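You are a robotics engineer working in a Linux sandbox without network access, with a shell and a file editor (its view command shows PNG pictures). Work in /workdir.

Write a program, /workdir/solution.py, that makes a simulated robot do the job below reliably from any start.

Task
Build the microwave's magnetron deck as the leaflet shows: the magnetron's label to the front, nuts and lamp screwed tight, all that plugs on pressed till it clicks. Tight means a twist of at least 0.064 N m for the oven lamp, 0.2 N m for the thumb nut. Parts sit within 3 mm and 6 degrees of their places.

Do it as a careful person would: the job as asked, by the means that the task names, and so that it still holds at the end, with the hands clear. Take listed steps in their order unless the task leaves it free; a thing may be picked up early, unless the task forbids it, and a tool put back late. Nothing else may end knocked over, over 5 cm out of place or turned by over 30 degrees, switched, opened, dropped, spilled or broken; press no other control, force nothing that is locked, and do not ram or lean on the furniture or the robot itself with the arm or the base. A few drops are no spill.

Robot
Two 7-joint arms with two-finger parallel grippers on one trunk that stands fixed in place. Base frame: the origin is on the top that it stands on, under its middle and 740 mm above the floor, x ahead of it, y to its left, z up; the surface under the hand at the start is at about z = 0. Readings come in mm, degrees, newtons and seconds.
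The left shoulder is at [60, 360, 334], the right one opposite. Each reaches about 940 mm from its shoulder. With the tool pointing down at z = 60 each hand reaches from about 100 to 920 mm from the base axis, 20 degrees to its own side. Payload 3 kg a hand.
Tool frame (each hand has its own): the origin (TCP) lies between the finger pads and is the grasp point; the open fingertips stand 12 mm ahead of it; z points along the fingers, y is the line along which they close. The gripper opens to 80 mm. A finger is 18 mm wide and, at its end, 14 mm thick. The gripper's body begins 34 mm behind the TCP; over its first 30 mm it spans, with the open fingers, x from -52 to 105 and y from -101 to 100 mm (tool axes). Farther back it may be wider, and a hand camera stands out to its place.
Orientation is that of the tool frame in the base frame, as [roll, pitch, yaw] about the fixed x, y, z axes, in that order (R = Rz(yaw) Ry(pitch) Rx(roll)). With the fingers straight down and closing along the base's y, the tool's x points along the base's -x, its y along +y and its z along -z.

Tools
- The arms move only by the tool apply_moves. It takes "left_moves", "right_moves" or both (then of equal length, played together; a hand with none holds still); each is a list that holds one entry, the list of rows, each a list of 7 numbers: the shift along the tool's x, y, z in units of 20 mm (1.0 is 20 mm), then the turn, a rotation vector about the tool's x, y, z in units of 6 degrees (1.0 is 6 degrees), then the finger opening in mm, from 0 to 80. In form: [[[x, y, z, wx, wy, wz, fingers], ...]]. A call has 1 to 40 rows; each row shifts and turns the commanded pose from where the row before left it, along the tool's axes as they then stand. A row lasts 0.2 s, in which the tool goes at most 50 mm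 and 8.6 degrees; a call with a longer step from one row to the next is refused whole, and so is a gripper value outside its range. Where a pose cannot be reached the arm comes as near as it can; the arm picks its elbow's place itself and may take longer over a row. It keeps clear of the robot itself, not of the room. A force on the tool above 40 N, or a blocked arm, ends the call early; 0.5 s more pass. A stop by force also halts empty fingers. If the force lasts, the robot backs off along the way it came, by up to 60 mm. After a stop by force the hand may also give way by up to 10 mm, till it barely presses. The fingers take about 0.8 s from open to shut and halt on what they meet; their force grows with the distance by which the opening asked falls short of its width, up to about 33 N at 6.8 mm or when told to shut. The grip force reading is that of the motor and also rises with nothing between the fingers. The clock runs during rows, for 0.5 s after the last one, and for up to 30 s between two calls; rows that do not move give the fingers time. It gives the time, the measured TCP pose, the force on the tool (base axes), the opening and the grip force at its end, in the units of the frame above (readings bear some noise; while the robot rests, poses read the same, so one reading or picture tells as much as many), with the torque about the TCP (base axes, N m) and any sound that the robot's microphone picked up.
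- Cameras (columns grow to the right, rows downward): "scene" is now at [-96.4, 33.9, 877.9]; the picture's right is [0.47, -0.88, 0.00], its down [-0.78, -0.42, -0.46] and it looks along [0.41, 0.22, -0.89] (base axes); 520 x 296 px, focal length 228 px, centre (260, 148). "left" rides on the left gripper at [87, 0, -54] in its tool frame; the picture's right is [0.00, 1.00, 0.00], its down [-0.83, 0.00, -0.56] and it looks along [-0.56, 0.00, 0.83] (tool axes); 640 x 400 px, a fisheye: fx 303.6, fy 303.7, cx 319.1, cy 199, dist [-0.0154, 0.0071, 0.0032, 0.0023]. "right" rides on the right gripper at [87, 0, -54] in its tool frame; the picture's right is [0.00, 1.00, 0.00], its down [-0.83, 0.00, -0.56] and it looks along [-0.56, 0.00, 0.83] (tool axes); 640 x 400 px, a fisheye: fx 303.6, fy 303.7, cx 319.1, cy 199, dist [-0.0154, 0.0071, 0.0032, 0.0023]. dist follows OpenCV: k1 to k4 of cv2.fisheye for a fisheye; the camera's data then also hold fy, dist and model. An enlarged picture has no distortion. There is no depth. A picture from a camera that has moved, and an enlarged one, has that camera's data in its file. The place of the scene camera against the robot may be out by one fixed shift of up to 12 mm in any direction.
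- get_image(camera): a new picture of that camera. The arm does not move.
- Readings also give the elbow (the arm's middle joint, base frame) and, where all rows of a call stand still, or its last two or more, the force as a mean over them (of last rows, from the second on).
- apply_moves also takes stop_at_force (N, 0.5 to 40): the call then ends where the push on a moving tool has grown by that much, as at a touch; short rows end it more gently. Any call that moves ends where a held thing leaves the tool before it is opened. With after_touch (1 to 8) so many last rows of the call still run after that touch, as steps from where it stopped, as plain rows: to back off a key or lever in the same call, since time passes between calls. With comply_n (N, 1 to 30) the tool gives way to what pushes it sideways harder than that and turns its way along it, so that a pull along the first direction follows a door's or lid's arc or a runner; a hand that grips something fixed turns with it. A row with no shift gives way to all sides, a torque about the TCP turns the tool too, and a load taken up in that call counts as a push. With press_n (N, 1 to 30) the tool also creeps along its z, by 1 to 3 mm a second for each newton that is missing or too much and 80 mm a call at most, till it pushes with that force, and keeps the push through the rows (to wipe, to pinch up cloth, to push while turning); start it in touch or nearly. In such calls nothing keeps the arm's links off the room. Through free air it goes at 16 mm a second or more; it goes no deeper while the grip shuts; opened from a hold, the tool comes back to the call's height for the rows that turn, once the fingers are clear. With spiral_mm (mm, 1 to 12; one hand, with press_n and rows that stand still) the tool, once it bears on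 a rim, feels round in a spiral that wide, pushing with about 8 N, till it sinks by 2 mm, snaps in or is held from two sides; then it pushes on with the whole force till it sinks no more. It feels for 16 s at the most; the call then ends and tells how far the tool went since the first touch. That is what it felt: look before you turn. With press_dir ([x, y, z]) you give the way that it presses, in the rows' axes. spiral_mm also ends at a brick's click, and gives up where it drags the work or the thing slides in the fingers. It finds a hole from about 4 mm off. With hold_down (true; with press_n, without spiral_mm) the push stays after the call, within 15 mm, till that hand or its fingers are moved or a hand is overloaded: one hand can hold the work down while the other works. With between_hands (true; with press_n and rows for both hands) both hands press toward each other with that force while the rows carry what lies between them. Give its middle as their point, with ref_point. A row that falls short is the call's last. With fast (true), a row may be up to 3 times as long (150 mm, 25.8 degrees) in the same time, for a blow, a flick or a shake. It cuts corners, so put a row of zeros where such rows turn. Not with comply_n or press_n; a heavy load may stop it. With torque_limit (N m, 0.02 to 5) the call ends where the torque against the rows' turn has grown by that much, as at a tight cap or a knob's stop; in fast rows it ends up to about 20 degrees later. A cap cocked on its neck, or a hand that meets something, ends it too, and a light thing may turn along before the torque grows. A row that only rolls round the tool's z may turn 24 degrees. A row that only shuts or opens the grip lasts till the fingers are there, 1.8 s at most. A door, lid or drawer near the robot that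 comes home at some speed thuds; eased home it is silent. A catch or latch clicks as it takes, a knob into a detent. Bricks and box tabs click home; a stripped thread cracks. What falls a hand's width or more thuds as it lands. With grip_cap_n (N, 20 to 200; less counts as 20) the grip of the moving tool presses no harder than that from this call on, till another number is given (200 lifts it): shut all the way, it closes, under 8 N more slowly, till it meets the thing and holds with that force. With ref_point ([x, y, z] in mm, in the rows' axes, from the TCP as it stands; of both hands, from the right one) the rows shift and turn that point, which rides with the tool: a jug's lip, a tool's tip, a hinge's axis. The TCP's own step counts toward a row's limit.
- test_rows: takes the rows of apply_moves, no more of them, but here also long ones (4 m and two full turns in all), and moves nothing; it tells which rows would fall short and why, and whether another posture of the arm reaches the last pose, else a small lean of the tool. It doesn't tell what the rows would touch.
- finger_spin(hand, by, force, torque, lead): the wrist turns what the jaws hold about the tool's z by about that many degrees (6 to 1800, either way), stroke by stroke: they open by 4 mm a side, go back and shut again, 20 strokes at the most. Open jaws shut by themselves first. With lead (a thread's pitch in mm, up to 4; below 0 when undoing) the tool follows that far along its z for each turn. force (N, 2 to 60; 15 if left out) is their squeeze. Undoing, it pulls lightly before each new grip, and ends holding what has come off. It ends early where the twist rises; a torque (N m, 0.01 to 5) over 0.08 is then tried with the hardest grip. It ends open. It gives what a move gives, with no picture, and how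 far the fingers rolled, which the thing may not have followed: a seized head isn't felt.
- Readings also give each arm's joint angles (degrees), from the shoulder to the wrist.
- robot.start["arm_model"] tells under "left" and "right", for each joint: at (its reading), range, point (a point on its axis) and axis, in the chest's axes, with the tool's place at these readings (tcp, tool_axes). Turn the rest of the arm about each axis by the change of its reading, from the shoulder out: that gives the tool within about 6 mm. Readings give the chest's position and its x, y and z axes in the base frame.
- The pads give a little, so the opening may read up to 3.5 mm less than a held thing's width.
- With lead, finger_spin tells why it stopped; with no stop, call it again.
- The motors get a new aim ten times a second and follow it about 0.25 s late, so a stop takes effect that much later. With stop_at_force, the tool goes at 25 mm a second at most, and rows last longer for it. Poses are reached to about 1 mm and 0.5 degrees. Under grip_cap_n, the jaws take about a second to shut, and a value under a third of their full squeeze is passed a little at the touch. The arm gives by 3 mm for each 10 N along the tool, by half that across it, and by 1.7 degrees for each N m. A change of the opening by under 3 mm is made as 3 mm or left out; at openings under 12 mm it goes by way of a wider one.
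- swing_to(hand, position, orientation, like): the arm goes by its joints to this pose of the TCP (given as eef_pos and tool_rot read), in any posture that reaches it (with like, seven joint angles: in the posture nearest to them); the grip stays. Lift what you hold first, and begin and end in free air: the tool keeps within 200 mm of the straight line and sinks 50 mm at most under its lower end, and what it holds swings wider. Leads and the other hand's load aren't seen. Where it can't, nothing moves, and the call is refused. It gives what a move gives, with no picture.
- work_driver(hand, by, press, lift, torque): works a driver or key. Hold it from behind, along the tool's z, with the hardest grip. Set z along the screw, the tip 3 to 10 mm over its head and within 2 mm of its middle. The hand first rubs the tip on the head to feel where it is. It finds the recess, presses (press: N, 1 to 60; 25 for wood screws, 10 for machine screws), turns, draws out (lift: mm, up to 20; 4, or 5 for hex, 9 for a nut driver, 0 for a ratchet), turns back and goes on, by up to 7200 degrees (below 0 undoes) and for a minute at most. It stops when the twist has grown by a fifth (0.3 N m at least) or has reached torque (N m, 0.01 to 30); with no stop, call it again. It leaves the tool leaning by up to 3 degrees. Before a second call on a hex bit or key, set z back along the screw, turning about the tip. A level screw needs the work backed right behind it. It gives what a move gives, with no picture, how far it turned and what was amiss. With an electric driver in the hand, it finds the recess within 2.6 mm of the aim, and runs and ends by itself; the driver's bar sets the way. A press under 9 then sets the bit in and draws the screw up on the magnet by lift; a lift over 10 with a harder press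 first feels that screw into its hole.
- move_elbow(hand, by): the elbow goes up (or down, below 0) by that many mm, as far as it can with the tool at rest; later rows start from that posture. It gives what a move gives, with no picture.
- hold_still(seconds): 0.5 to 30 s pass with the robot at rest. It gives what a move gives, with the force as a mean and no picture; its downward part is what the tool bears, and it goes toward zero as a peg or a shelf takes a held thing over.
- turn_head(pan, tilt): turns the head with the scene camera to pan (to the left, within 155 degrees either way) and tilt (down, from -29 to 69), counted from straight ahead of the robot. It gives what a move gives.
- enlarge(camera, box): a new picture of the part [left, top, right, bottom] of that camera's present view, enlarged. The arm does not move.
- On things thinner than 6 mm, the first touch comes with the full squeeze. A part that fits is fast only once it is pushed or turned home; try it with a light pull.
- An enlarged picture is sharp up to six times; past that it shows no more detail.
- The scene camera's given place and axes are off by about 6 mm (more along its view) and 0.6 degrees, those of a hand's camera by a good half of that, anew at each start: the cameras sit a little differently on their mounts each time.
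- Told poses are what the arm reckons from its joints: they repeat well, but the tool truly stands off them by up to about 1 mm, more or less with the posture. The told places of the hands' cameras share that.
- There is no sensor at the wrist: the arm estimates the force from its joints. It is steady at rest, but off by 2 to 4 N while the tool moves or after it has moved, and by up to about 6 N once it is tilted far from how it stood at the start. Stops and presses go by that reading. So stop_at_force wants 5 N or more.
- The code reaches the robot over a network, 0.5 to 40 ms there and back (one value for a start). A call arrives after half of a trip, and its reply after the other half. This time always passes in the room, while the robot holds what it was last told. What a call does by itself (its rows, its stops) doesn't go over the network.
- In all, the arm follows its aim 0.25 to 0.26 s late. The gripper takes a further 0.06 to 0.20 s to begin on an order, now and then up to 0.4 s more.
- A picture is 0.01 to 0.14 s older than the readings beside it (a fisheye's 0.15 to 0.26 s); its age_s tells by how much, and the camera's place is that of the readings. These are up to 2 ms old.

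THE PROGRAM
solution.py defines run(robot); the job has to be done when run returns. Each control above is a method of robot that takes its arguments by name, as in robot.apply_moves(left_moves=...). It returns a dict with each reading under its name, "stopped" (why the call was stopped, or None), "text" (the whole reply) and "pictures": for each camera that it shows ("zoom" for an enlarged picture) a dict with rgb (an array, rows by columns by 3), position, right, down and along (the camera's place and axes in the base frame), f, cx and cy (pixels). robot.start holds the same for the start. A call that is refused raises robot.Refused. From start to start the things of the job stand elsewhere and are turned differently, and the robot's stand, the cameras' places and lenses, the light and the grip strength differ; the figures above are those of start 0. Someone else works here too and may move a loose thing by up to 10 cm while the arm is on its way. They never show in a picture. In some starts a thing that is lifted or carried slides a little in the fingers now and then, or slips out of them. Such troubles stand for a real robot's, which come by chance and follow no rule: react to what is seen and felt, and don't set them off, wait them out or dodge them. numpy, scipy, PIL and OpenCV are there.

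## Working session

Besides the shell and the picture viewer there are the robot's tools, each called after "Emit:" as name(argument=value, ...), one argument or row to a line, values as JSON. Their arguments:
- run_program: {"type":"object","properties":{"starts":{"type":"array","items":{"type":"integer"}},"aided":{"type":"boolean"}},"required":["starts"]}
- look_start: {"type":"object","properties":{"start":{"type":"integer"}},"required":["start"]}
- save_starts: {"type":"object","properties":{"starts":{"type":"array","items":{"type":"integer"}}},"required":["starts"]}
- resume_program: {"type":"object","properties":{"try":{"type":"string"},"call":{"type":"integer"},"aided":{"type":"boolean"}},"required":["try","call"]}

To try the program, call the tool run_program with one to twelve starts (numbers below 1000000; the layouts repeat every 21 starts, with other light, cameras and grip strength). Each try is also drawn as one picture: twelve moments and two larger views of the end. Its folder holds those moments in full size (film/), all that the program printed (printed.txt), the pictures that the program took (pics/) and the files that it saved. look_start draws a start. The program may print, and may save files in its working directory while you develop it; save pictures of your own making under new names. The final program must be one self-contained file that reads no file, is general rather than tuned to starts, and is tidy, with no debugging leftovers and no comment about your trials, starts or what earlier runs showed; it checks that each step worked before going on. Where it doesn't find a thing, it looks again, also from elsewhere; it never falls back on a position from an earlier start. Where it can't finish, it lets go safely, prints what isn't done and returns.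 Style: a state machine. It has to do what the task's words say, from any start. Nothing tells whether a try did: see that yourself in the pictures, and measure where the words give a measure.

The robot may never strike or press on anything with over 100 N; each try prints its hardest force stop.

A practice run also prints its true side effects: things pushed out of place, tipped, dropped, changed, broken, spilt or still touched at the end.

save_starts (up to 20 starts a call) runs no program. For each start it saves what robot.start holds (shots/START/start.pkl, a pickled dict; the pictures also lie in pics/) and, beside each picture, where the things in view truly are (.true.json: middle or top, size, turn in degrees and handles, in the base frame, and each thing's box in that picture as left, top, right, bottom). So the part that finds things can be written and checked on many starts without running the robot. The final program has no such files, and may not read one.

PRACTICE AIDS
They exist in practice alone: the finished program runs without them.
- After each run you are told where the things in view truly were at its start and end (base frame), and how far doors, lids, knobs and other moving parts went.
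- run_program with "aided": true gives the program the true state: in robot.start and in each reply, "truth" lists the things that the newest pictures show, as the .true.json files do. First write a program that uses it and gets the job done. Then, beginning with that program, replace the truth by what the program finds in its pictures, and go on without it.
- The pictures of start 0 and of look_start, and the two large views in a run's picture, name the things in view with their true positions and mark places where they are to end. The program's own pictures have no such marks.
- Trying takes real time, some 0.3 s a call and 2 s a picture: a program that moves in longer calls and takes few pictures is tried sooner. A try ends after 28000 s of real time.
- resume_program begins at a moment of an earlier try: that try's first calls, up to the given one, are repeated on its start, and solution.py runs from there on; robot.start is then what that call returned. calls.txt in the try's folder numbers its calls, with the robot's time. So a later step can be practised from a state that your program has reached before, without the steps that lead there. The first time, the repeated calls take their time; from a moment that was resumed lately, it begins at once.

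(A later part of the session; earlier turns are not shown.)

```bash
cd /workdir/dev/src; cat f_plan.py g_steps.py b_shapes.py
```

```text
# ---------------------------------------------------------------------------
# Choosing how to hold a thing
# ---------------------------------------------------------------------------

LEANS = (0, 7, 13, 18, 24, 32, 39, 45, 51, 58, 68, 80, 90, 105, 120, 135)
DEPTHS = (2, 5, 8, 11, 14, 17)
EXIT_STEPS = [((0, 0, 1), -1.0), *[((*side, up), 0.3 - 0.8 * up) for up in (1, 0) for side in ((1, 0), (0, 1), (0, -1), (-1, 0))]]
PROBES = np.array([(x, y, -34) for x in (-20, 20) for y in (-101, -50, 0, 50, 101)]
                  + [(x, y, z) for x, z in ((-52, -43), (96, -46), (76, -60)) for y in (-13, 13)], float)
PAD = np.array(list(itertools.product(np.linspace(-8, 8, 9), [0], np.linspace(-5, 12, 18))))


@dataclass(eq=False)
class Grip:
    """`tool` is the tool's pose in the thing's frame."""
    tool: np.ndarray
    width: float
    lean: float


@dataclass(eq=False)
class Stance:
    """How a hand gets at a thing: from the posture `joints` in free air to the posture `inner`.

    `way` holds the shifts of the tool from its last pose at the start, at each bend, and where the thing comes free.
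    `at` is the thing's pose, in that one of its like-looking turns to which the grip refers.
    """
    hand: Hand
    joints: np.ndarray
    way: list
    inner: np.ndarray
    opening: float
    at: np.ndarray


@cache
def grips_of(kind):
    """(cost, grip) for each way to hold a thing of this kind."""
    grips = []
    for (middle, axis, width, cost), sign, depth in itertools.product(kind.grips, BOTH, DEPTHS):
        endwise, toward = axis is kind.axis, -X if axis is Z else -Z
        if sign < 0 and kind.fold > 1 and not endwise:
            continue
        upright = frame(middle, np.column_stack([np.cross(sign * axis, toward), sign * axis, toward]))
        for lean in [0] if endwise and kind.fold == ROUND else {side * degrees for degrees in LEANS for side in BOTH}:
            tool = upright @ turn(Y, lean) @ shift(z=-depth)
            covered = kind.shape.distance(move(tool, PAD + Y * (width / 2 - 1)), 2) < 0
            spare = min(kind.shape.distance(move(tool, PAD * 1.12 + Y * side * (width / 2 + 3)), 3).min() for side in BOTH)
            if spare > 0.6 and (covered.mean() > 0.2 or depth <= 11):
                grips.append((cost + (depth / 8) ** 2 + abs(lean) / 25, Grip(tool, width, lean)))
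    return grips


class Site:
    """A thing in one pose, and the ways in which the hands can get at it there.

    `rise` is how far the thing must go straight up to come free; `slant` is the sine by which the pads may lean.
    A round thing is tried at every `notch` degrees. `sway` is the mm across the closing line, and the degrees about
    the thing's upright, for which the hand needs room either way. `gone` is a thing that will not be in the way.
    """

    def __init__(self, body, thing, pose, rise, slant=0.1, notch=15, sway=None, gone=None):
        self.body, self.kind, self.rise, self.slant, self.sway = body, thing.kind, rise, slant, sway
        self.poses = pose @ self.kind.turns
        if self.kind.fold == ROUND:
            pose = level(pose, self.kind.axis)
            self.poses = np.array([pose @ side @ turn(self.kind.axis, -degrees)
                                   for side in self.kind.turns[::ROUND] for degrees in np.arange(0, 360, notch)])
        self.others = [other for other in body.things if other not in (thing, gone)]
        self.here = Thing(self.kind, pose)
        self.spot = Spot(self.others + [self.here], self.here.middle)
        self.around = Spot(self.others, self.here.middle)
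        for name in ('clear_turns', 'fit', 'room', 'stance'):
            setattr(self, name, cache(getattr(self, name)))

    def clear_turns(self, grip):
        """The thing's turns in which the gripper is about level, points down, and has no corner in anything."""
        tools = self.poses @ grip.tool
        turns = np.flatnonzero((tools[:, 2, 2] < -0.1) & (np.abs(tools[:, 2, 1]) < self.slant))
        probes = PROBES @ tools[turns, :3, :3].swapaxes(1, 2) + tools[turns, None, :3, 3]
        return turns[self.spot.distance(probes.reshape(-1, 3)).reshape(-1, len(PROBES)).min(1) > 0]

    def options(self, grip, hand):
        """(first cost, turn) for each turn in which this hand may be able to apply the grip."""
        turns = self.clear_turns(grip)
        tools = self.poses[turns] @ grip.tool
        wrists = np.linalg.norm(tools[:, :3, 3] - tools[:, :3, 2] * REACH - hand.arm.shoulder, axis=1)
        outward = unit((self.here.middle - hand.arm.shoulder) * [1, 1, 0])
        costs = 2 * (1 + tools[:, 2, 2]) + 12 * tools[:, 2, 1] ** 2 + 0.2 * (1 + tools[:, :3, 0] @ outward)
        return [(cost, index) for cost, index, wrist in zip(costs, turns, wrists) if 120 < wrist < 805]

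    def swayed(self, pose):
        """The tool's poses at the ends of its sway."""
        if self.sway is None:
            return []
        across, axis = unit(np.cross(pose[:3, 1], Z)) * self.sway[0], frame(self.here.middle)
        return [motion @ pose for side in BOTH
                for motion in (frame(across * side), axis @ turn(Z, self.sway[1] * side) @ inv(axis))]

    def tightness(self, pose, opening, width):
        """The cost of the gripper's being close to things, or None if it touches them."""
        fingers = rest = np.inf
        for each in [pose, *self.swayed(pose)]:
            fingers, rest = np.minimum((fingers, rest), self.spot.clearance(each, opening))
            if fingers < 0.8 or rest < 1.5:
                return None
        fingers = min(fingers, self.around.clearance(pose, width)[0])
        return None if fingers < 0.8 else 3 * np.exp((0.8 - fingers) / 1.5) + 4 * np.exp((1.5 - rest) / 3)

    def fit(self, grip, index):
        """The cost of this grip in this turn, and how wide the fingers can open there; or None."""
        for extra, spare in ((0, 14), (0.8, 9), (2, 5)):
            opening = min(WIDE, grip.width + spare)
            tight = self.tightness(self.poses[index] @ grip.tool, opening, grip.width)
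            if tight is not None:
                return extra + tight, opening
        return None

    def room(self, grip, hand):
        return Room(self.others + [self.here], hand.arm, self.body.other(hand).arm.balls(PARKED),
                    move(inv(grip.tool), self.kind.shape.outline))

    def stance_in(self, grip, hand, index):
        """The best (cost, stance) for this grip and hand in this turn, or None."""
        if not self.fit(grip, index):
            return None
        (tight, opening), pose, room = self.fit(grip, index), self.poses[index] @ grip.tool, self.room(grip, hand)
        postures = hand.arm.postures(pose, 4)
        costs = hand.arm.strain(postures) + np.abs(postures - hand.joints).mean(1) / 120
        ranked = np.argsort(costs)[:40]
        if not len(ranked):
            return None
        spare = room.clearance(postures[ranked], with_hand=False) - 5 - (self.sway[0] if self.sway else 0)
        costs[ranked] += (1 + len(hand.arm.shunned)) * 2 * np.exp(-np.maximum(spare, 0) / 6)
        for k in sorted(ranked[spare > 0], key=costs.__getitem__)[:9:4]:
            ends = [hand.arm.nearest(end, postures[k]) for end in self.swayed(pose)]
            found = (all(end is not None and np.abs(end - postures[k]).max() < 20 for end in ends)
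                     and self.way_out(pose, opening, grip, postures[k], room))
            if found:
                return tight + costs[k] + found[0], Stance(hand, *found[1:], postures[k], opening, self.poses[index])
        return None

    def stance(self, grip, hand):
        """The best (cost, stance) for this grip and hand, or None."""
        return cheapest(self.options(grip, hand), lambda index: self.stance_in(grip, hand, index), 1.5)

    def way_out(self, pose, opening, grip, joints, room):
        """Cost, posture in free air, and the way from there to the pose; or None. It is sought upward first."""
        free = frame(unit(Z - pose[2, 1] * pose[:3, 1]) * self.rise) @ pose
        if any(min(self.spot.clearance(blend(pose, free, share), opening)) < 0.6 for share in (0.3, 0.6, 1)):
            return None
        load = move(inv(grip.tool), self.kind.shape.outline)
        outward = unit((pose[:3, 3] - room.arm.shoulder) * [1, 1, 0])
        axes = 30 * np.array([outward, np.cross(Z, outward), Z])
        order = itertools.count()
        queue, tried = [(0.0, next(order), [(0, 0, 0), (0, 0, 0)], joints)], set()
        while queue and len(tried) < 36:
            rank, _, cells, before = heapq.heappop(queue)
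            if cells[0] in tried:
                continue
            tried.add(cells[0])
            here, halfway = (frame(cell @ axes) @ free for cell in (np.array(cells[0]), np.mean(cells[:2], axis=0)))
            if cells[0] != cells[1] and any(min(*self.spot.clearance(p, opening), self.around.distance(move(p, load)).min()) < 1.5
                                            for p in (here, halfway)):
                continue
            posture = room.arm.nearest(here, before)
            if posture is None or np.abs(posture - before).max() > 35 or room.clearance(posture, False)[0] < 3:
                continue
            if cells[0][2] and room.clearance(posture)[0] > MARGIN - 4:
                steps = np.diff(cells, axis=0)
                bends = [cell for cell, a, b in zip(cells[1:], steps, steps[1:]) if (a != b).any()]
                return (0.7 * np.abs(steps[:, :2]).sum() + 0.5 * room.arm.strain(posture), posture,
                        [frame(cell @ axes) @ free @ inv(pose) for cell in np.array([cells[0], *bends])])
            for step, price in EXIT_STEPS:
                heapq.heappush(queue, (rank + price, next(order), [tuple(np.add(cells[0], step)), *cells], posture))
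        return None


def level(pose, axis):
    """A round thing's pose, turned about its axis till one of its other axes is level."""
    along = pose[:3, :3] @ axis
    sideways = unit(np.cross(Z if abs(along[2]) < 0.999 else X, along))
    return frame(pose[:3, 3], np.column_stack([along, sideways, np.cross(along, sideways)] if axis is X
                                              else [np.cross(sideways, along), sideways, along]))


def best_grip(sites, hands, penalty=lambda grip, hand: 0):
    """The cheapest (cost, (grip, stances)) with which one hand can hold the thing at all of the sites, or None."""
    options = []
    for (cost, grip), hand in itertools.product(grips_of(sites[0].kind), hands):
        firsts = [min((first for first, _ in site.options(grip, hand)), default=None) for site in sites]
        if None not in firsts:
            options.append((cost + sum(firsts) + penalty(grip, hand), (grip, hand, sum(firsts))))

    def rate(option):
        grip, hand, counted = option
        found = []
        for site in sites:
            found.append(site.stance(grip, hand))
            if not found[-1]:
                return None
        return sum(cost for cost, _ in found) - counted, (grip, [stance for _, stance in found])

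    return cheapest(options, rate, 2.5 * len(sites))


def best_pull(deck, home, seats, things):
    """The shift of the deck that leaves the hands most room at these seats; it stays close to `home` and off the things."""
    wires = np.vstack([move(thing.pose, thing.kind.shape.wires) for thing in things])

    def rate(pull):
        if pull.any() and min(DECK.shape.distance(move(inv(deck.pose), wires - pull * share), 3).min() for share in (0.5, 1)) < 1.5:
            return None
        return 0, pull

    def cost(pull):
        x, y, _ = (move(deck.pose, seats) + pull - SHOULDER).T
        room = np.hypot(x, y) - np.clip(y + 30, 0, [np.inf, 0]) / 2
        return np.exp((175 - room) / 20).sum() + 0.15 * pull.any() + np.linalg.norm(pull) / 500

    pulls = [turn(Z, degrees)[:3, 0] * length for degrees in range(-90, 16, 5) for length in range(0, 43, 3)]
    return cheapest([(cost(pull), pull) for pull in pulls
                     if not pull.any() or np.linalg.norm(deck.middle + pull - home) < 43], rate)[1]


def free_places(body, thing, count=8):
    """Places on the table with much room around them, and far apart."""
    places = np.array(list(itertools.product(range(130, 620, 20), range(-800, 801, 20), [0.0])))
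    room = np.min([box_distance(np.abs(move(inv(other.pose @ pose), places + [0, 0, 8])) - half)
                   for other in body.things if other is not thing for pose, half in other.kind.shape.blocks], axis=0)
    reaches = np.sort([np.linalg.norm((places - hand.arm.shoulder)[:, :2], axis=1) for hand in body.hands], axis=0)
    room -= thing.kind.shape.radius
    worth = np.where((room > 8) & body.on_table(places, 120), np.minimum(room, 110) + 50 * (reaches[1] < 680), -np.inf)
    worth -= np.maximum(np.abs(reaches[0] - 450) - 100, 0) / 3 + np.linalg.norm(places - thing.middle, axis=1) / 20
    chosen = []
    while len(chosen) < count and np.isfinite(worth.max()):
        chosen.append(places[worth.argmax()])
        worth[np.linalg.norm(places - chosen[-1], axis=1) < 110] = -np.inf
    return chosen


def stopover(body, thing, goal, reach):
    """The cheapest plan that lays the thing down where it can be taken up again as the goal wants it, or None.

    `reach` gives the (cost, plan) by which the thing gets to a site. If there is no such place, the thing is laid on
    another side, from which there may be.
    """
    kind = thing.kind
    downs = sorted(kind.downs, key=lambda down: angle(kind.nearest(kind.resting(down), thing.pose)[2, :3], thing.pose[2, :3]))
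    downs = [down for down in downs if kind.stands(down)]
    plans, others = [], []
    for place in free_places(body, thing):
        for yaw, down in itertools.product(body.random.permutation(np.arange(0, 360, 45)), downs[:3]):
            if yaw >= kind.period(down):
                continue
            site = Site(body, thing, frame(place) @ turn(Z, yaw) @ kind.resting(down), 15)
            there = reach(site)
            onward = there and best_grip([goal, site], body.hands)
            if there:
                (plans if onward else others).append((there[0] + (onward[0] if onward else 20 * (down is downs[0])), there[1]))
            if len(plans) >= 3:
                return min(plans, key=lambda plan: plan[0])
    return min(plans or others, key=lambda plan: plan[0], default=None)


# ---------------------------------------------------------------------------
# The leaflet's steps
# ---------------------------------------------------------------------------

@dataclass(eq=False)
class Step:
    """A part goes on its base at `seat` (in the base's frame).

    entry: the height over the seat at which the two first meet.  bearing: the height at which it stops when rightly
    aimed and not pushed.  clicks: it is pressed home.  twist, lead: the torque in N m to which it is screwed, and its
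    thread's pitch.  fast: it has clicked or come tight.
    """
    kind: Kind
    base: Kind
    seat: np.ndarray
    entry: float
    bearing: float = 1.0
    clicks: bool = False
    twist: float = 0.0
    lead: float = 0.0
    part: Thing = None
    fast: bool = False


def leaflet_steps():
    return [*[Step(GROMMET, DECK, shift(65, 68 * side, 12), 32) for side in BOTH],
            Step(GASKET, DECK, shift(-110, 0, 36), 4, 2),
            Step(MAGNETRON, DECK, shift(-110, 0, 40.3), 20),
            Step(MOTOR, DECK, shift(65, 0, 24), 20),
            *[Step(NUT, DECK, shift(-110, 75 * side, 43.3), 15.3, 5.5, twist=0.2, lead=1) for side in BOTH],
            *[Step(NUT, DECK, shift(65, 68 * side, 27.8), 16.2, 5.5, twist=0.2, lead=1) for side in BOTH],
            Step(LID, MAGNETRON, shift(-16, 0, 77), 8, clicks=True),
            Step(CUTOUT, MAGNETRON, shift(30, 0, 55), 6, clicks=True),
            Step(DUCT, DECK, shift(-18, 0, 12), 15),
            Step(WHEEL, MOTOR, shift(0, 0, 39.6), 14, clicks=True),
            Step(RELAY, DECK, shift(165, -5, 24), 8, 6, clicks=True),
            Step(FUSE, DECK, shift(165, -66, 25.3), 6, 2.5, clicks=True),
            Step(CAPACITOR, DECK, shift(165, 60, 12), 22),
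            Step(BOOT, CAPACITOR, shift(0, 0, 79), 10, clicks=True),
            Step(LAMP, DECK, shift(-190, -50, 16), 16, 9.4, twist=0.064, lead=2.8)]


# ---------------------------------------------------------------------------
# The things of the job
# ---------------------------------------------------------------------------

BOTH = (-1, 1)
ROUND = 24


@dataclass(eq=False)
class Kind:
    """What is known of one kind of thing, in its own frame (z up as it is fitted).

    key: the colour by which it is spotted.  key_area: the smallest patch of that colour worth a look, in square mm.
    fold: how many equal turns about `axis` leave it the same.  flips: it may also go in upside down.
    downs: the directions that may point at the table when it lies loose.
    grips: (middle between the pads, closing axis, width, cost) of each way to hold it.
    flat: it stands level on the table, and other things may lie on it.  squeeze: the hardest grip for it, in N.
    """
    name: str
    shape: Shape
    key: str = None
    key_area: float = 0.0
    fold: int = 1
    flips: bool = False
    downs: tuple = (-Z,)
    grips: tuple = ()
    axis: np.ndarray = field(default_factory=lambda: Z)
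    flat: bool = False
    squeeze: float = 200

    def __post_init__(self):
        turns = [turn(self.axis, 360 * k / self.fold) for k in range(self.fold)]
        if self.flips:
            turns += [spin @ frame(self.shape.centre) @ turn(Y, 180) @ frame(-self.shape.centre) for spin in turns]
        self.turns = np.array(turns)
        self.slack = (8, (10, 10, 12)) if self.grips else ((20, 20, 0.1), (0.05, 0.05, 6))

    def resting(self, down):
        """Its pose on a level surface through the origin, with its middle over the origin."""
        pose = align(down, -Z)
        middle = move(pose, self.shape.centre)
        return shift(-middle[0], -middle[1], -self.shape.lowest(pose)) @ pose

    def stands(self, down):
        """Whether it can be set down with this side below and will stay so."""
        corners = move(self.resting(down), self.shape.corners)
        feet = corners[corners[:, 2] < 1.5, :2]
        if self.fold == ROUND and abs(unit(down) @ self.axis) < 0.5:
            return np.ptp(feet, axis=0).max() > 11
        return min(-feet.min(0).max(), feet.max(0).min()) > 0.09 * corners[:, 2].max()

    def period(self, down):
        """The turn about the vertical after which it rests the same."""
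        return 360 / sum(angle(spin[:3, :3] @ down, down) < 1 for spin in self.turns)

    def nearest(self, pose, to):
        """Of the poses in which it looks the same as in `pose`, the one turned least from `to`."""
        alike = pose @ self.turns
        pose = alike[np.argmax((alike[:, :3, :3] * to[:3, :3]).sum((1, 2)))]
        if self.fold == ROUND:
            pose = pose @ turn(self.axis, rotvec(inv(pose) @ to) @ self.axis)
        return pose

    def misfit(self, a, b):
        """How far its middle, and by how many degrees it, differs between two poses."""
        centre = frame(self.shape.centre)
        return gap(self.nearest(a, b) @ centre, b @ centre)

    def same(self, a, b, mm, degrees):
        distance, turned = self.misfit(a, b)
        return distance < mm and turned < degrees


def deck_solids():
    solids = [box(429.5, 199.5, (9, 12), 'metal', 0.8), box(420, 190, (0, 9), weight=0),
              box(79.4, 181, (12, 36), 'metal', 0.8, at=(-110, 0)),
              cylinder(12.5, (36, 39.2), 'metal', at=(-110, 0)), hole(10, 39.2, 1, 'dark', at=(-110, 0)),
              cylinder(16, (12, 16), 'white', at=(-190, -50)), cylinder(12.9, (16, 32.1), 'white', at=(-190, -50)),
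              hole(8.25, 32.1, 1, 'dark', at=(-190, -50)), patch(69.8, 21.7, 12, 1, 'brass', at=(-18.2, -83.2)),
              box(57.7, 39.6, (12, 33.8), 'black', 0.3, at=(165, 60)), patch(52.2, 34, 33.8, at=(165, 60)),
              box(35.9, 35.9, (12, 23.9), 'black', 0.3, at=(165, -5)),
              box(49.7, 25.7, (12, 15.9), 'black', 0.3, at=(165, -66))]
    for side in BOTH:
        solids += [cylinder(8.1, (36, 40.5), 'metal', at=(-110, 75 * side)),
                   cylinder(3, (40.5, 58.6), 'metal', at=(-110, 75 * side)),
                   cylinder(3, (12, 27), 'metal', at=(-18, 45 * side)),
                   cylinder(3, (12, 44), 'metal', at=(65, 68 * side)),
                   patch(4, 9.2, 23.9, at=(165 + 7 * side, -5))]
        solids += [box(5.8, y, (15.9, 25.3), 'brass', at=(165 + 14.5 * side, -66)) for y in ((-8.3, -5.6), (5.6, 8.3))]
    return solids


def magnetron_solids():
    solids = [box(47.7, 179.6, (0, 3), 'metal'), box(85.6, 73.6, (3, 55), 'metal'),
              box(49.7, 58, (55, 85.2), 'metal', 1.5, at=(-16, 0)), patch(41.9, 49.9, 85.3, 1, 'black', at=(-16, 0)),
              lathe([(4, 55), (4, 60), (3.2, 61)], 'brass', at=(30, 0)), cylinder(8, (-20, 0), weight=0)]
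    for side in BOTH:
        solids += [hole(4, 3, at=(0, 75 * side)),
                   hole(1, 85.4, 1, 'orange', at=(-16 + 10 * side, 0), scale=(6.8, 19))]
    return solids


def motor_solids():
    solids = [box(31.7, 163.6, (0, 3.8), 'metal', 0.3), box(53.6, (-29.9, 12), (3.8, 33.5), 'iron'),
              cylinder(8.55, (33.5, 39.8), 'metal'), lathe([(3, 39.8), (3, 52.8), (2, 53.8)], 'metal'),
              box(37.8, (12, 29.3), (4.7, 32.4), 'orange', 4, weight=0.5)]
    for side in BOTH:
        solids += [hole(4, 3.8, at=(0, 68 * side)), box(8, (12, 29.9), (4, 33.8), 'white', 0.8, at=(23 * side, 0))]
    return solids


def duct_solids():
    solids = [box(43.7, 67.7, (83.3, 85.9), 'teal', 0.3), box(32, 15.9, (85.9, 100), 'teal', 1.8)]
    for side in BOTH:
        solids += [box(43.7, 2.6, (0, 83.3), 'teal', 0.3, at=(0, 32.55 * side)),
                   cylinder(8.55, (0, 7.9), 'teal', at=(0, 45 * side)), hole(3.5, 7.9, at=(0, 45 * side))]
    return solids


def capacitor_solids():
    can = joined(cylinder(13.4, (0, 78.6), 'mirror', at=(11.5, 0), stretch=(0, 2.4)),
                 cylinder(7.5, (0, 78.6), at=(-17.3, 0), stretch=(0, 8.3)))
    return [can, box(27.8, 11.9, (79, 88.6), 'black', 1.2), box(40, 24, (78.5, 78.7), 'white', weight=0),
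            *[box(24.3, 0.8, (33.6, 63.9), 'white', at=(0, 15.5 * side)) for side in BOTH]]


DECK = Kind('deck', Shape(deck_solids(), 3), 'brass', 600, flat=True)
GROMMET = Kind('grommet', Shape([cylinder(9.48, (0, 12), 'black'), hole(3.5, 12, weight=0.5),
                                 hole(3.5, 0, -1, weight=0.5)], 1),
               'black', 90, ROUND, True, (-Z, X), [((0, 0, 6), Y, 19, 0), ((0, 0, 6), Z, 12, 3)], squeeze=20)
GASKET = Kind('gasket', Shape([cylinder(20.85, (0, 4), 'brass'), hole(13.8, 4), hole(13.8, 0, -1)]),
              'brass', 150, ROUND, True, (-Z,), [((0, 0, 2.7), Y, 41.5, 0)])
MAGNETRON = Kind('magnetron', Shape(magnetron_solids(), 3, [(shift(z=33), np.array([43, 37, 53])),
                                                            (shift(z=2), np.array([24, 90, 2]))]),
                 'orange', 100, 1, False,
                 (-Z, (0, 0.25, -1), (0, -0.25, -1), X, -X), [((-16, 0, 71), X, 50, 0), ((-4, 0, 45), Y, 74, 2), ((-8, 0, 71), Y, 58, 1)])
MOTOR = Kind('motor', Shape(motor_solids(), 2.5), 'orange', 100, 1, False, (-Z, X, -X), [((0, -2, 22), X, 54, 0)])
NUT = Kind('nut', Shape([lathe([(12.85, 5), (12.85, 14), (12.5, 15)], 'brass'), cylinder(8.6, (0, 5), 'brass'),
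                         hole(3.3, 15), hole(3.3, 0, -1)], 1),
           'brass', 120, ROUND, False, (-Z, Z, X), [((0, 0, 10), Y, 25.5, 0), ((0, 0, 7.5), Z, 15, 3)])
LID = Kind('lid', Shape([box(55.8, 63.8, (0, 10.9), 'black', 0.6), box(16.2, 39.7, (10.9, 22.9), 'black', 1.8),
                         patch(50, 58, 0, -1)], 2),
           'black', 900, 2, False, (-Z, Z), [((0, 0, 17.5), X, 16, 0), ((0, 0, 17.5), Y, 40, 0.5), ((0, 0, 6), X, 56, 2)])
CUTOUT = Kind('cutout', Shape([cylinder(9.5, (0, 7.1), 'metal'), cylinder(9.5, (7.1, 22), 'orange'),
                               cylinder(2.8, (22, 25), 'black'), hole(5.3, 0, -1)], 1),
              'orange', 60, ROUND, False, (X, -Z), [((0, 0, 14), Y, 19, 0), ((0, 0, 12.5), Z, 25, 20)])
DUCT = Kind('duct', Shape(duct_solids(), 2.5), 'teal', 700, 2, False, (-Z, X),
            [((0, 0, 93), Y, 16, 0), ((0, 0, 93), X, 32, 0.5), ((0, 0, 72), Y, 68, 3)])
WHEEL = Kind('wheel', Shape([cylinder(28, (0, 2), 'white'), cylinder(28, (26, 28), 'white'), hole(22.4, 28),
                             cylinder(27, (2, 26), 'white', weight=0.3)], 2),
             'white', 300, ROUND, False, (-Z, Z, X), [((0, 0, 20), Y, 55, 0), ((0, 0, 14), Z, 28, 5)])
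CAPACITOR = Kind('capacitor', Shape(capacitor_solids(), 2), 'black', 90, 1, False, (-Z, Y, -Y, -X, X),
                 [((0, 0, z), axis, width, cost + abs(z - 66) / 12)
                  for z in (66, 42) for axis, width, cost in ((Y, 31.5, 0), (X, 49.7, 1.5))])
RELAY = Kind('relay', Shape([box(29.8, 27.6, (0, 31.9), 'brass', 1.2),
                             *[box(1.2, 5.8, (-8, 0), 'brass', weight=2, at=(7 * side, 0)) for side in BOTH]]),
             'brass', 300, 2, False, (Y, X, Z), [((0, 0, 19), X, 30, 0), ((0, 0, 19), Y, 28, 0), ((0, 0, 12), Z, 40, 10)])
FUSE = Kind('fuse', Shape([cylinder(5, z, colour, pose=turn(Y, 90)) for z, colour in
                           (((-18.65, -10.5), 'metal'), ((-10.5, 10.5), 'white'), ((10.5, 18.65), 'metal'))], 1),
            'white', 80, ROUND, True, (-Z,), [((0, 0, 0), Y, 10, 0), ((0, 0, 0), X, 37.3, 20)], X)
BOOT = Kind('boot', Shape([box(35.9, 20, (0, 9), 'red', 0.3), box(35.8, 19.8, (7, 18.7), 'red', 2),
                           patch(30, 14, 0, -1)]),
            'red', 150, 2, False, (-Z, Y, Z, X), [((0, 0, 11), Y, 20, 0), ((0, 0, 11), X, 36, 0.5), ((0, 0, 9.3), Z, 18.7, 5)])
LAMP = Kind('lamp', Shape([lathe([(4, 0), (6.6, 3.3), (6.6, 18)], 'brass'),
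                           lathe([(6.9, 18), (12.4, 26), (12.4, 43.5), (11, 47), (4, 54)], 'white')]),
            'white', 150, ROUND, False, (X, (1, 0, -0.24), -Z), [((0, 0, 37), Y, 25, 0), ((0, 0, 27), Z, 54, 20)], squeeze=20)
STUD = Kind('stud', Shape([cylinder(4.5, (0, 15))]), grips=[((0, 0, 9), Y, 9, 0)])

TRAYS = (
    Kind('lamp tray', Shape([box(269, 69.2, (0, 8), 'blue', 1), cylinder(11.8, (8, 22), 'blue', at=(-100, 0)),
                             cylinder(11.8, (8, 21.5), 'blue', at=(100, 0))], 3), 'blue', 1500, flat=True),
    Kind('fuse tray', Shape([box(280.5, 69.2, (0, 8), 'blue', 1),
                             *[box(4, 28, (8, 18), 'blue', 0.5, at=(-110 + 12 * side, 0)) for side in BOTH],
                             *[box(6, 17.6, (8, 20.8), 'blue', 0.5, at=(-45 + 14.6 * side, 0)) for side in BOTH]], 3),
         'blue', 1500, flat=True),
    Kind('nut tray', Shape([box(180, 100, (0, 8), 'blue', 1),
                            *[cylinder(2, (8, 13.5), 'blue', at=(x, 28 * side), weight=0)
                              for x in (-60, 0, 60) for side in BOTH]], 3), 'blue', 1500, 2, flat=True),
    Kind('magnetron stand', Shape([box(76, 116, (0, 8), 'blue', 1), box(70, 84, (8, 32.5), 'blue', weight=0)], 3),
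         'blue', 200, 2, flat=True))
LONG_TRAYS, NUT_TRAY, STAND = TRAYS[:2], TRAYS[2], TRAYS[3]
LEAFLET = Kind('leaflet', Shape(
    [Solid([(x, y, z) for x in (-210, 210) for y, z in ((0, 0), (0, 4), (150, 264), (152, 262))], 'white'),
     box(416, (6, 200), (0, 4), weight=0)], 6,
    [(turn(X, -30) @ shift(0, 90, 150), np.array([212, 94, 156]))]), 'white', 20000)
WALL = Kind('wall', Shape([box(3000, (0, 200), (0, 1500))], 200))
MAST = Kind('mast', Shape(
    [cylinder(47, (0, 55)), cylinder(34, (55, 90)), box((-115, 77), 56, (84, 105)),
     Solid([(x - 0.17 * z, y, z) for x in (-8, 32) for y in (-18, 18) for z in (105, 800)]),
     *[lathe([(76, 0), (76, 20), (58, 140)], at=(25, 360 * side), stretch=(42, 8)) for side in BOTH]], 6,
    [(shift(0, 0, 42), np.array([47, 47, 42])), (shift(-19, 0, 95), np.array([96, 28, 11])),
     (turn(Y, -9.6) @ shift(12, 0, 460), np.array([22, 20, 355])), (shift(-130, 0, 880), np.array([110, 100, 90])),
     (shift(-600, 0, 500), np.array([550, 5, 500]))]))
UNKNOWN = Kind('what is not yet seen', Shape([box((100, 900), 2400, (0, 130))], 200))


@dataclass(eq=False)
class Thing:
    kind: Kind
    pose: np.ndarray

    @property
    def middle(self):
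        return move(self.pose, self.kind.shape.centre)
```

```bash
cd /workdir/dev/src; sed -n 1,330p h_job.py
```

```text
# ---------------------------------------------------------------------------
# The job, as a state machine: each state returns the next
# ---------------------------------------------------------------------------

SURVEY_SPOTS = ((470, 700), (170, 700), (470, 380), (190, 380), (190, 70), (470, 70), (470, -240), (190, -240),
                (170, -560), (470, -560))
PARTS = {MAGNETRON: 1, MOTOR: 1, DUCT: 1, LID: 1, WHEEL: 1, CAPACITOR: 1, RELAY: 1, GASKET: 1, BOOT: 1, LAMP: 1,
         CUTOUT: 1, FUSE: 1, NUT: 4, GROMMET: 2}
TOUCH = 8.0
SWAYS = ((4.0, 6.0), (3.0, 4.0), (2.0, 2.5))
MOST_SETBACKS = 7


def from_above(slant, avoided=()):
    """Rates directions to look from: best at this slant, and well away from those already used."""
    return lambda direction: (abs(angle(direction, Z) - slant) / 13
                              + sum(max(0, 55 - angle(direction, used)) / 10 for used in avoided))


def around(centre, radius):
    return centre + radius * np.vstack([X, -X, Y, -Y, Z, -Z])


def corners_of(thing):
    return move(thing.pose, thing.kind.shape.corners)


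class Job:
    """`source` and `goal` are the stances in which the part is taken up and put down; `direct` tells that the goal is
    its seat, and `target` is where the hand has seen that seat."""

    def __init__(self, robot):
        self.body = Body(robot)
        self.steps = leaflet_steps()
        self.step = self.part = self.hand = self.grip = self.source = self.goal = self.target = None
        self.direct, self.astray = True, False
        self.views, self.tried, self.refuted = [], [], []
        self.home = self.sway = None
        self.setbacks = self.misses = self.rounds = 0

    def run(self):
        state = self.rise
        while state:
            try:
                state = state()
            except Setback as setback:
                state = self.after(setback)

    def after(self, setback):
        """The state that follows a setback."""
        print('SETBACK', setback)  # dev
        self.setbacks += 1
        if self.grip:
            self.tried.append((self.grip, self.hand))
        if self.setbacks <= MOST_SETBACKS:
            return self.recover
        print(f'Giving up: {setback}')
        return self.give_up

    # -- What is where

    def others(self, *left_out):
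        return [thing for thing in self.body.things if thing not in left_out and thing.kind is not UNKNOWN]

    def fitted(self):
        return [step.part for step in self.steps if step.part]

    def loose(self, kind):
        return [thing for thing in self.body.known(kind) if thing not in self.fitted()]

    def base(self):
        return self.body.known(self.step.base)[0]

    def seat(self):
        return self.base().pose @ self.step.seat

    def shift_deck(self, change):
        """Notes that the deck, with all that is on it, has moved."""
        on_seat = [part for part in self.loose(self.step.kind) if gap(part.pose, self.seat())[0] < 15]
        for thing in [*self.body.known(DECK), *self.fitted(), *on_seat]:
            thing.pose = change @ thing.pose

    def look_round(self, points, distance, count, slant=35, border=0):
        """Pictures of the points from several sides, and from yet others after each setback."""
        views = []
        used = [DIRECTIONS[k] for k in self.body.random.integers(len(DIRECTIONS), size=min(self.setbacks, 2))]
        for _ in range(count):
            views.append(self.body.look(points, distance, from_above(slant, used), border=border))
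            used.append(views[-1].pose[:3, 3] - points.mean(0))
        return views

    def take_stock(self, views, kinds):
        """Adds the things of these kinds that are missing and show in the views."""
        body = self.body

        def allowed(place):
            return body.on_table(place) and sum(np.linalg.norm((place - spot)[:2]) < 25 for spot in self.refuted) < 2

        for kind in kinds:
            missing = PARTS.get(kind, 1) - len(body.known(kind))
            if missing > 0:
                body.things += [thing for _, thing in detect(kind, views, self.others(), allowed, missing)]

    def sight_part(self):
        """Takes a picture of the loose part and sets its pose by that and the earlier ones."""
        part, others = self.part, self.others(self.part)
        view = self.body.picture(self.hand, corners_of(part), 0.3, slop=0.1)
        alone, sightings = refine(part, [view], others, narrowing(3.5, 0.9), (3, 3, 1), 0.5)
        print('  part %.2f share %.2f' % (agreement(sightings), sightings[0].share), end='')  # dev
        if sightings[0].share > 0.25:
            if agreement(sightings) < 0.25:
                raise Setback(f'the {part.kind.name} is not where it was')
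            for earlier in self.views:
                earlier.slop = max(earlier.slop, 0.4 if earlier.hand is view.hand else 3.0)
            self.views.append(view)
            found, _ = refine(alone, self.views, others, narrowing(3.5, 0.7), 1.5, 2)
            print('', (found.middle - part.middle).round(1), np.round(part.kind.misfit(found.pose, part.pose), 1), end='')  # dev
            part.pose = part.kind.nearest(found.pose, part.pose)
        print()  # dev

    def sight_load(self, view):
        """Finds how the part lies in the fingers; it may have slid down or swung between them."""
        hand, fits = self.hand, []
        down = unit(-hand.pose[2, :3] * [1, 0, 1])
        for slide, swing in [(0, 0), *itertools.product((0, 4, 8), (-18, -6, 6, 18)), (4, 0), (8, 0), (-4, 0)]:
            path = [frame(slide * down) @ turn(Y, swing), Play((1.0, 0.4, 0.7), (1.5, 5, 1.5)), hand.hold]
            held = Sighting(view, hand.load.kind.shape, [inv(view.pose) @ view.cover[0].pose, *path], (), view.cover[1])
            agreed = adjust([held], narrowing(2.5, 0.6))
            fits.append((0.85 * agreed - 0.08 if fits else agreed, product(path)))
        agreed, hold = max(fits, key=lambda fit: fit[0])
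        print('  in hand %.2f (%.2f, next %.2f)' % (agreed, fits[0][0], max(f[0] for f in fits[1:])), (hold @ inv(hand.hold))[:3, 3].round(1), rotvec(hold @ inv(hand.hold)).round(1), end='')  # dev
        if agreed > 0.2:
            hand.hold, hand.load.pose = hold, hand.pose @ hold

    def sight_seat(self):
        """The seat's pose by the pictures in `views`, or None if its base is in view but not where it was."""
        base = self.base()
        others, fits = self.others(base, *[hand.load for hand in self.body.hands]), []
        for reach, offset in [(2.5, 0 * X), (7, 0 * X), *[(2.5, 3 * side * axis) for side in BOTH for axis in (X, Y)]]:
            guess = Thing(base.kind, frame(offset) @ base.pose)
            yaw = reach / 12 if base.kind is DECK else 1.5
            fits.append(refine(guess, self.views, others, narrowing(reach, 0.6), (reach / 2, reach / 2, 0.8), (0.2, 0.2, yaw)))
        found, sightings = max(fits, key=lambda fit: agreement(fit[1]) * (1 if fit is fits[0] else 0.9))
        print('  base %.2f %.2f w%d' % (agreement(fits[0][1]), max(agreement(f[1]) for f in fits[1:]), sum(s.weights.sum() for s in fits[0][1])), ((found.pose @ self.step.seat)[:3, 3] - self.seat()[:3, 3]).round(1), rotvec(found.pose @ inv(base.pose)).round(2))  # dev
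        if sum(sighting.weights.sum() for sighting in fits[0][1]) < 20:
            return self.seat()
        return found.pose @ self.step.seat if agreement(sightings) > 0.2 else None

    def sight_target(self):
        """Takes a picture of the seat and of the part, and sets `target` by it."""
        hand, kind = self.hand, self.step.kind
        points = np.vstack([corners_of(self.part), corners_of(Thing(kind, self.target)), around(self.target[:3, 3], 25)])
        self.views.append(self.body.picture(hand, points, 0.1, slop=0.1))
        if hand.load:
            self.sight_load(self.views[-1])
        seat = self.sight_seat()
        if seat is None:
            self.astray = True
            raise Setback(f'the {self.step.base.name} is not where it was')
        self.target = kind.nearest(seat, self.target)

    def close_in(self, stance, sight):
        """Takes the hand along the stance's way. Before and after, `sight` looks and gives the pose to make for."""
        tool = sight()
        self.body.feel(self.hand, *[offset @ tool for offset in stance.way[1:]])
        return sight()

    def height(self):
        """How far the part in the hand is over its seat."""
        return float(self.part.pose[2, 3] - self.target[2, 3])

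    def no_way(self, aim):
        """The setback for a plan that was not found; the next may go nearer to the robot itself."""
        for hand in self.body.hands:
            hand.arm.leeway = min(hand.arm.leeway + 5, 15)
        return Setback(f'there is no way to {aim}')

    def penalty(self, grip, hand):
        """Grips like those that have been tried on this part come later."""
        return sum(2 + 3 * (grip is old) for old, user in self.tried if user is hand and abs(grip.lean - old.lean) < 15)

    # -- States: getting to know the table

    def rise(self):
        """Lifts both hands over everything that may stand on the table."""
        body = self.body
        for hand in body.hands:
            x, _, z = hand.pose[:3, 3]
            body.glide(hand, shift(z=420 - z) @ hand.pose, shift(min(0, 480 - x), 0, 430 - z) @ hand.pose)
        body.things = [Thing(MAST, np.eye(4)), Thing(UNKNOWN, np.eye(4)), Thing(WALL, shift(680) @ turn(Z, -90)),
                       *[Thing(LEAFLET, shift(470, y) @ turn(Z, -90)) for y in (-100, 300)]]
        return self.survey

    def survey(self):
        """Looks over the table, sets the cameras right by the deck, and finds all things."""
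        body = self.body
        views = [body.look(grid(3, 63) + [x, y, 5], 500, from_above(0)) for x, y in SURVEY_SPOTS]
        fingers = []
        for hand in body.hands:
            if all(view.hand is not hand for view in views):
                views.append(body.look(grid(3, 63) + [300, 0, 5], 500, from_above(0), [hand]))
            tips = move(hand.pose, list(itertools.product((-9, 9), (-55, 55), (-6, 12))))
            fingers.append(body.picture(hand, tips, 0.03))
            hand.mat = np.median([mat for view in views if view.hand is hand
                                  for mat in [mat_colour(view.rgb)] if mat is not None], axis=0)
        known = body.known(MAST)
        found = guesses(DECK, [Evidence(view, DECK, known) for view in views], lambda place: 50 < place[0] < 520)
        if not found:
            raise Setback('the deck is not to be seen')
        overhead = best_views(found[0][1], views, known, 4)
        deck, _ = calibrate(fingers + overhead, found[0][1], known, narrowing(20, 4))
        close = []
        for hand in body.hands[::1 if body.active is body.hands[0] else -1]:
            used = []
            for x in (-110, 110, 0):
                points = move(deck.pose, grid(1, 100) + [x, 0, 45])
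                close.append(body.look(points, 340, from_above(35, used), [hand]))
                used.append(close[-1].pose[:3, 3] - points.mean(0))
        for reaches in (narrowing(9, 3), narrowing(2.5, 0.7)):
            deck, agreed = calibrate(fingers + overhead + close, deck, known, reaches)
        if agreed < 0.35:
            raise Setback('the deck is not made out')
        _, leaflet = find_leaflet(views, known + [deck], deck)
        body.things = known + [deck, leaflet, Thing(WALL, leaflet.pose @ shift(y=207))]
        views += close
        self.take_stock(views, [NUT_TRAY])
        for _ in LONG_TRAYS:
            found = [entry for kind in LONG_TRAYS if not body.known(kind)
                     for entry in detect(kind, views, self.others(), body.on_table, yaws=np.arange(-126, -53, 12.0))]
            body.things += [max(found, key=lambda entry: entry[0])[1]] if found else []
        self.take_stock(views, [*PARTS, STAND])
        self.home, self.step = deck.middle, self.steps[0]
        return self.make_room

    def make_room(self):
        """Pulls the deck a little way off by one of its studs, if the front nut or the lamp is close to the arm's foot."""
        body, deck = self.body, self.body.known(DECK)[0]
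        things = [thing for thing in body.things if thing.kind in PARTS or thing.kind in TRAYS]
        pull = best_pull(deck, self.home, [(-110, -75, 0), (-190, -50, 0)], things)
        print('  pull', pull.round(), deck.middle.round())  # dev
        if not pull.any() or self.setbacks > 2:
            return self.settle
        stud = Thing(STUD, frame(move(deck.pose, (-18, 45, 12))) @ align(Y, pull))
        plan = best_grip([Site(body, stud, stud.pose, 20), Site(body, stud, frame(pull) @ stud.pose, 20, gone=deck)],
                         body.hands, self.penalty)
        if plan is None:
            return self.settle
        self.grip, (self.goal, _) = plan[1]
        self.hand = hand = self.goal.hand
        self.astray, tool = True, stud.pose @ self.grip.tool
        body.travel(hand, self.goal.joints)
        body.open_to(hand, self.goal.opening)
        body.feel(hand, *[offset @ tool for offset in self.goal.way[1:]], tool)
        body.ensure_reach(hand, frame(pull * 1.25) @ tool)
        body.open_to(hand, 0, grip_cap_n=200)
        print('  stud', hand.side, self.grip.lean, hand.opening, end='')  # dev
        start = hand.pose[:3, 3]
        for _ in range(2):
            left = start + pull - hand.pose[:3, 3]
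            if body.glide(hand, frame(left) @ hand.pose, step=2)['stopped']:
                break
            print('', (hand.pose[:3, 3] - start).round(1), hand.force.round(), end='')  # dev
        body.glide(hand, frame(-unit(pull) * min(9, np.linalg.norm(hand.force[:2]) / 3)) @ hand.pose, step=2)
        print('', (hand.pose[:3, 3] - start).round(1), hand.force.round())  # dev
        moved = frame((hand.pose[:3, 3] - start) * [1, 1, 0])
        self.shift_deck(moved)
        hand.trail = [moved @ pose for pose in hand.trail]
        self.let_go()
        self.setbacks += 1
        return self.recover

    def settle(self):
        """Forgets the setbacks of the step that is done."""
        self.setbacks, self.rounds, self.grip, self.tried, self.refuted = 0, 0, None, [], []
        for hand in self.body.hands:
            hand.arm.shunned, hand.arm.leeway = [], 0.0
        return self.choose

    def choose(self):
        """Turns to the first step that is not done, and to the nearest part for it."""
        self.step = next((step for step in self.steps if not step.part), None)
        if self.step is None:
            return self.finish
        parts = self.loose(self.step.kind)
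        if not parts:
            return self.search
        self.part = min(parts, key=lambda part: np.linalg.norm(part.middle - self.seat()[:3, 3]))
        return self.study

    def study(self):
        """Takes a close look from two sides at the part and at what lies next to it."""
        body, part, kind = self.body, self.part, self.part.kind
        radius, middle = kind.shape.radius, frame(kind.shape.centre)
        self.views = self.look_round(np.vstack([corners_of(part), around(part.middle, 32)]), 200 + radius, 2, border=0.2)
        hints = [part] + [Thing(kind, part.pose @ middle @ turn(Z, 180) @ inv(middle))] * (kind.fold == 1)
        found = detect(kind, self.views, self.others(part), lambda place: np.linalg.norm(place - part.middle) < radius + 50,
                       finest=0.9, hints=hints)
        if not found:
            body.things.remove(part)
            self.refuted.append(part.middle)
            raise Setback(f'the {kind.name} is not where it was')
        print('  study %.2f' % found[0][0], np.round(kind.misfit(part.pose, found[0][1].pose), 1), found[0][1].middle.round(), found[0][1].pose[2, :3].round(2))  # dev
        part.pose = shift(z=max(0, -kind.shape.lowest(found[0][1].pose))) @ found[0][1].pose
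        for thing in self.others(part, *self.fitted()):
            if (thing.kind in PARTS or thing.kind in TRAYS) and thing.kind.shape.distance(move(inv(thing.pose), [part.middle]))[0] < radius + 40:
                seen, sightings = refine(thing, self.views, self.others(thing), narrowing(4, 0.9), (3, 3, 1.5), 1 if thing.kind.flat else 3)
                print('    next to', thing.kind.name, '%.2f %.2f' % (agreement(sightings), max(s.share for s in sightings)), (seen.middle - thing.middle).round(1))  # dev
                if agreement(sightings) > 0.3 and max(sighting.share for sighting in sightings) > 0.2:
                    thing.pose = seen.pose
        return self.verdict() or self.plan

    def search(self):
        """Looks for a part for this step: round where it was last, then all over the table and from other sides."""
        body, kind = self.body, self.step.kind
        last = self.part.middle if self.part and self.part.kind is kind else self.seat()[:3, 3]
        spots = sorted(SURVEY_SPOTS, key=lambda spot: np.linalg.norm(spot - last[:2]))
        views = []
        for count, slant in ((2, 20), (4, 45)):
            if not self.loose(kind) or not views:
                views += self.look_round(grid(2, 75) + [*last[:2], 20], 430, count, slant)
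                self.take_stock(views, [kind])
        for slant in (15, 40):
            views = []
            for x, y in spots:
                if self.loose(kind):
                    return self.choose
                views += self.look_round(grid(3, 63) + [x, y, 5], 470, 1, slant)
                self.take_stock(views[-3:], [kind])
            body.things = [thing for thing in body.things if thing.kind not in PARTS or thing in self.fitted()]
            self.take_stock(views, dict.fromkeys([kind, *PARTS]))
```

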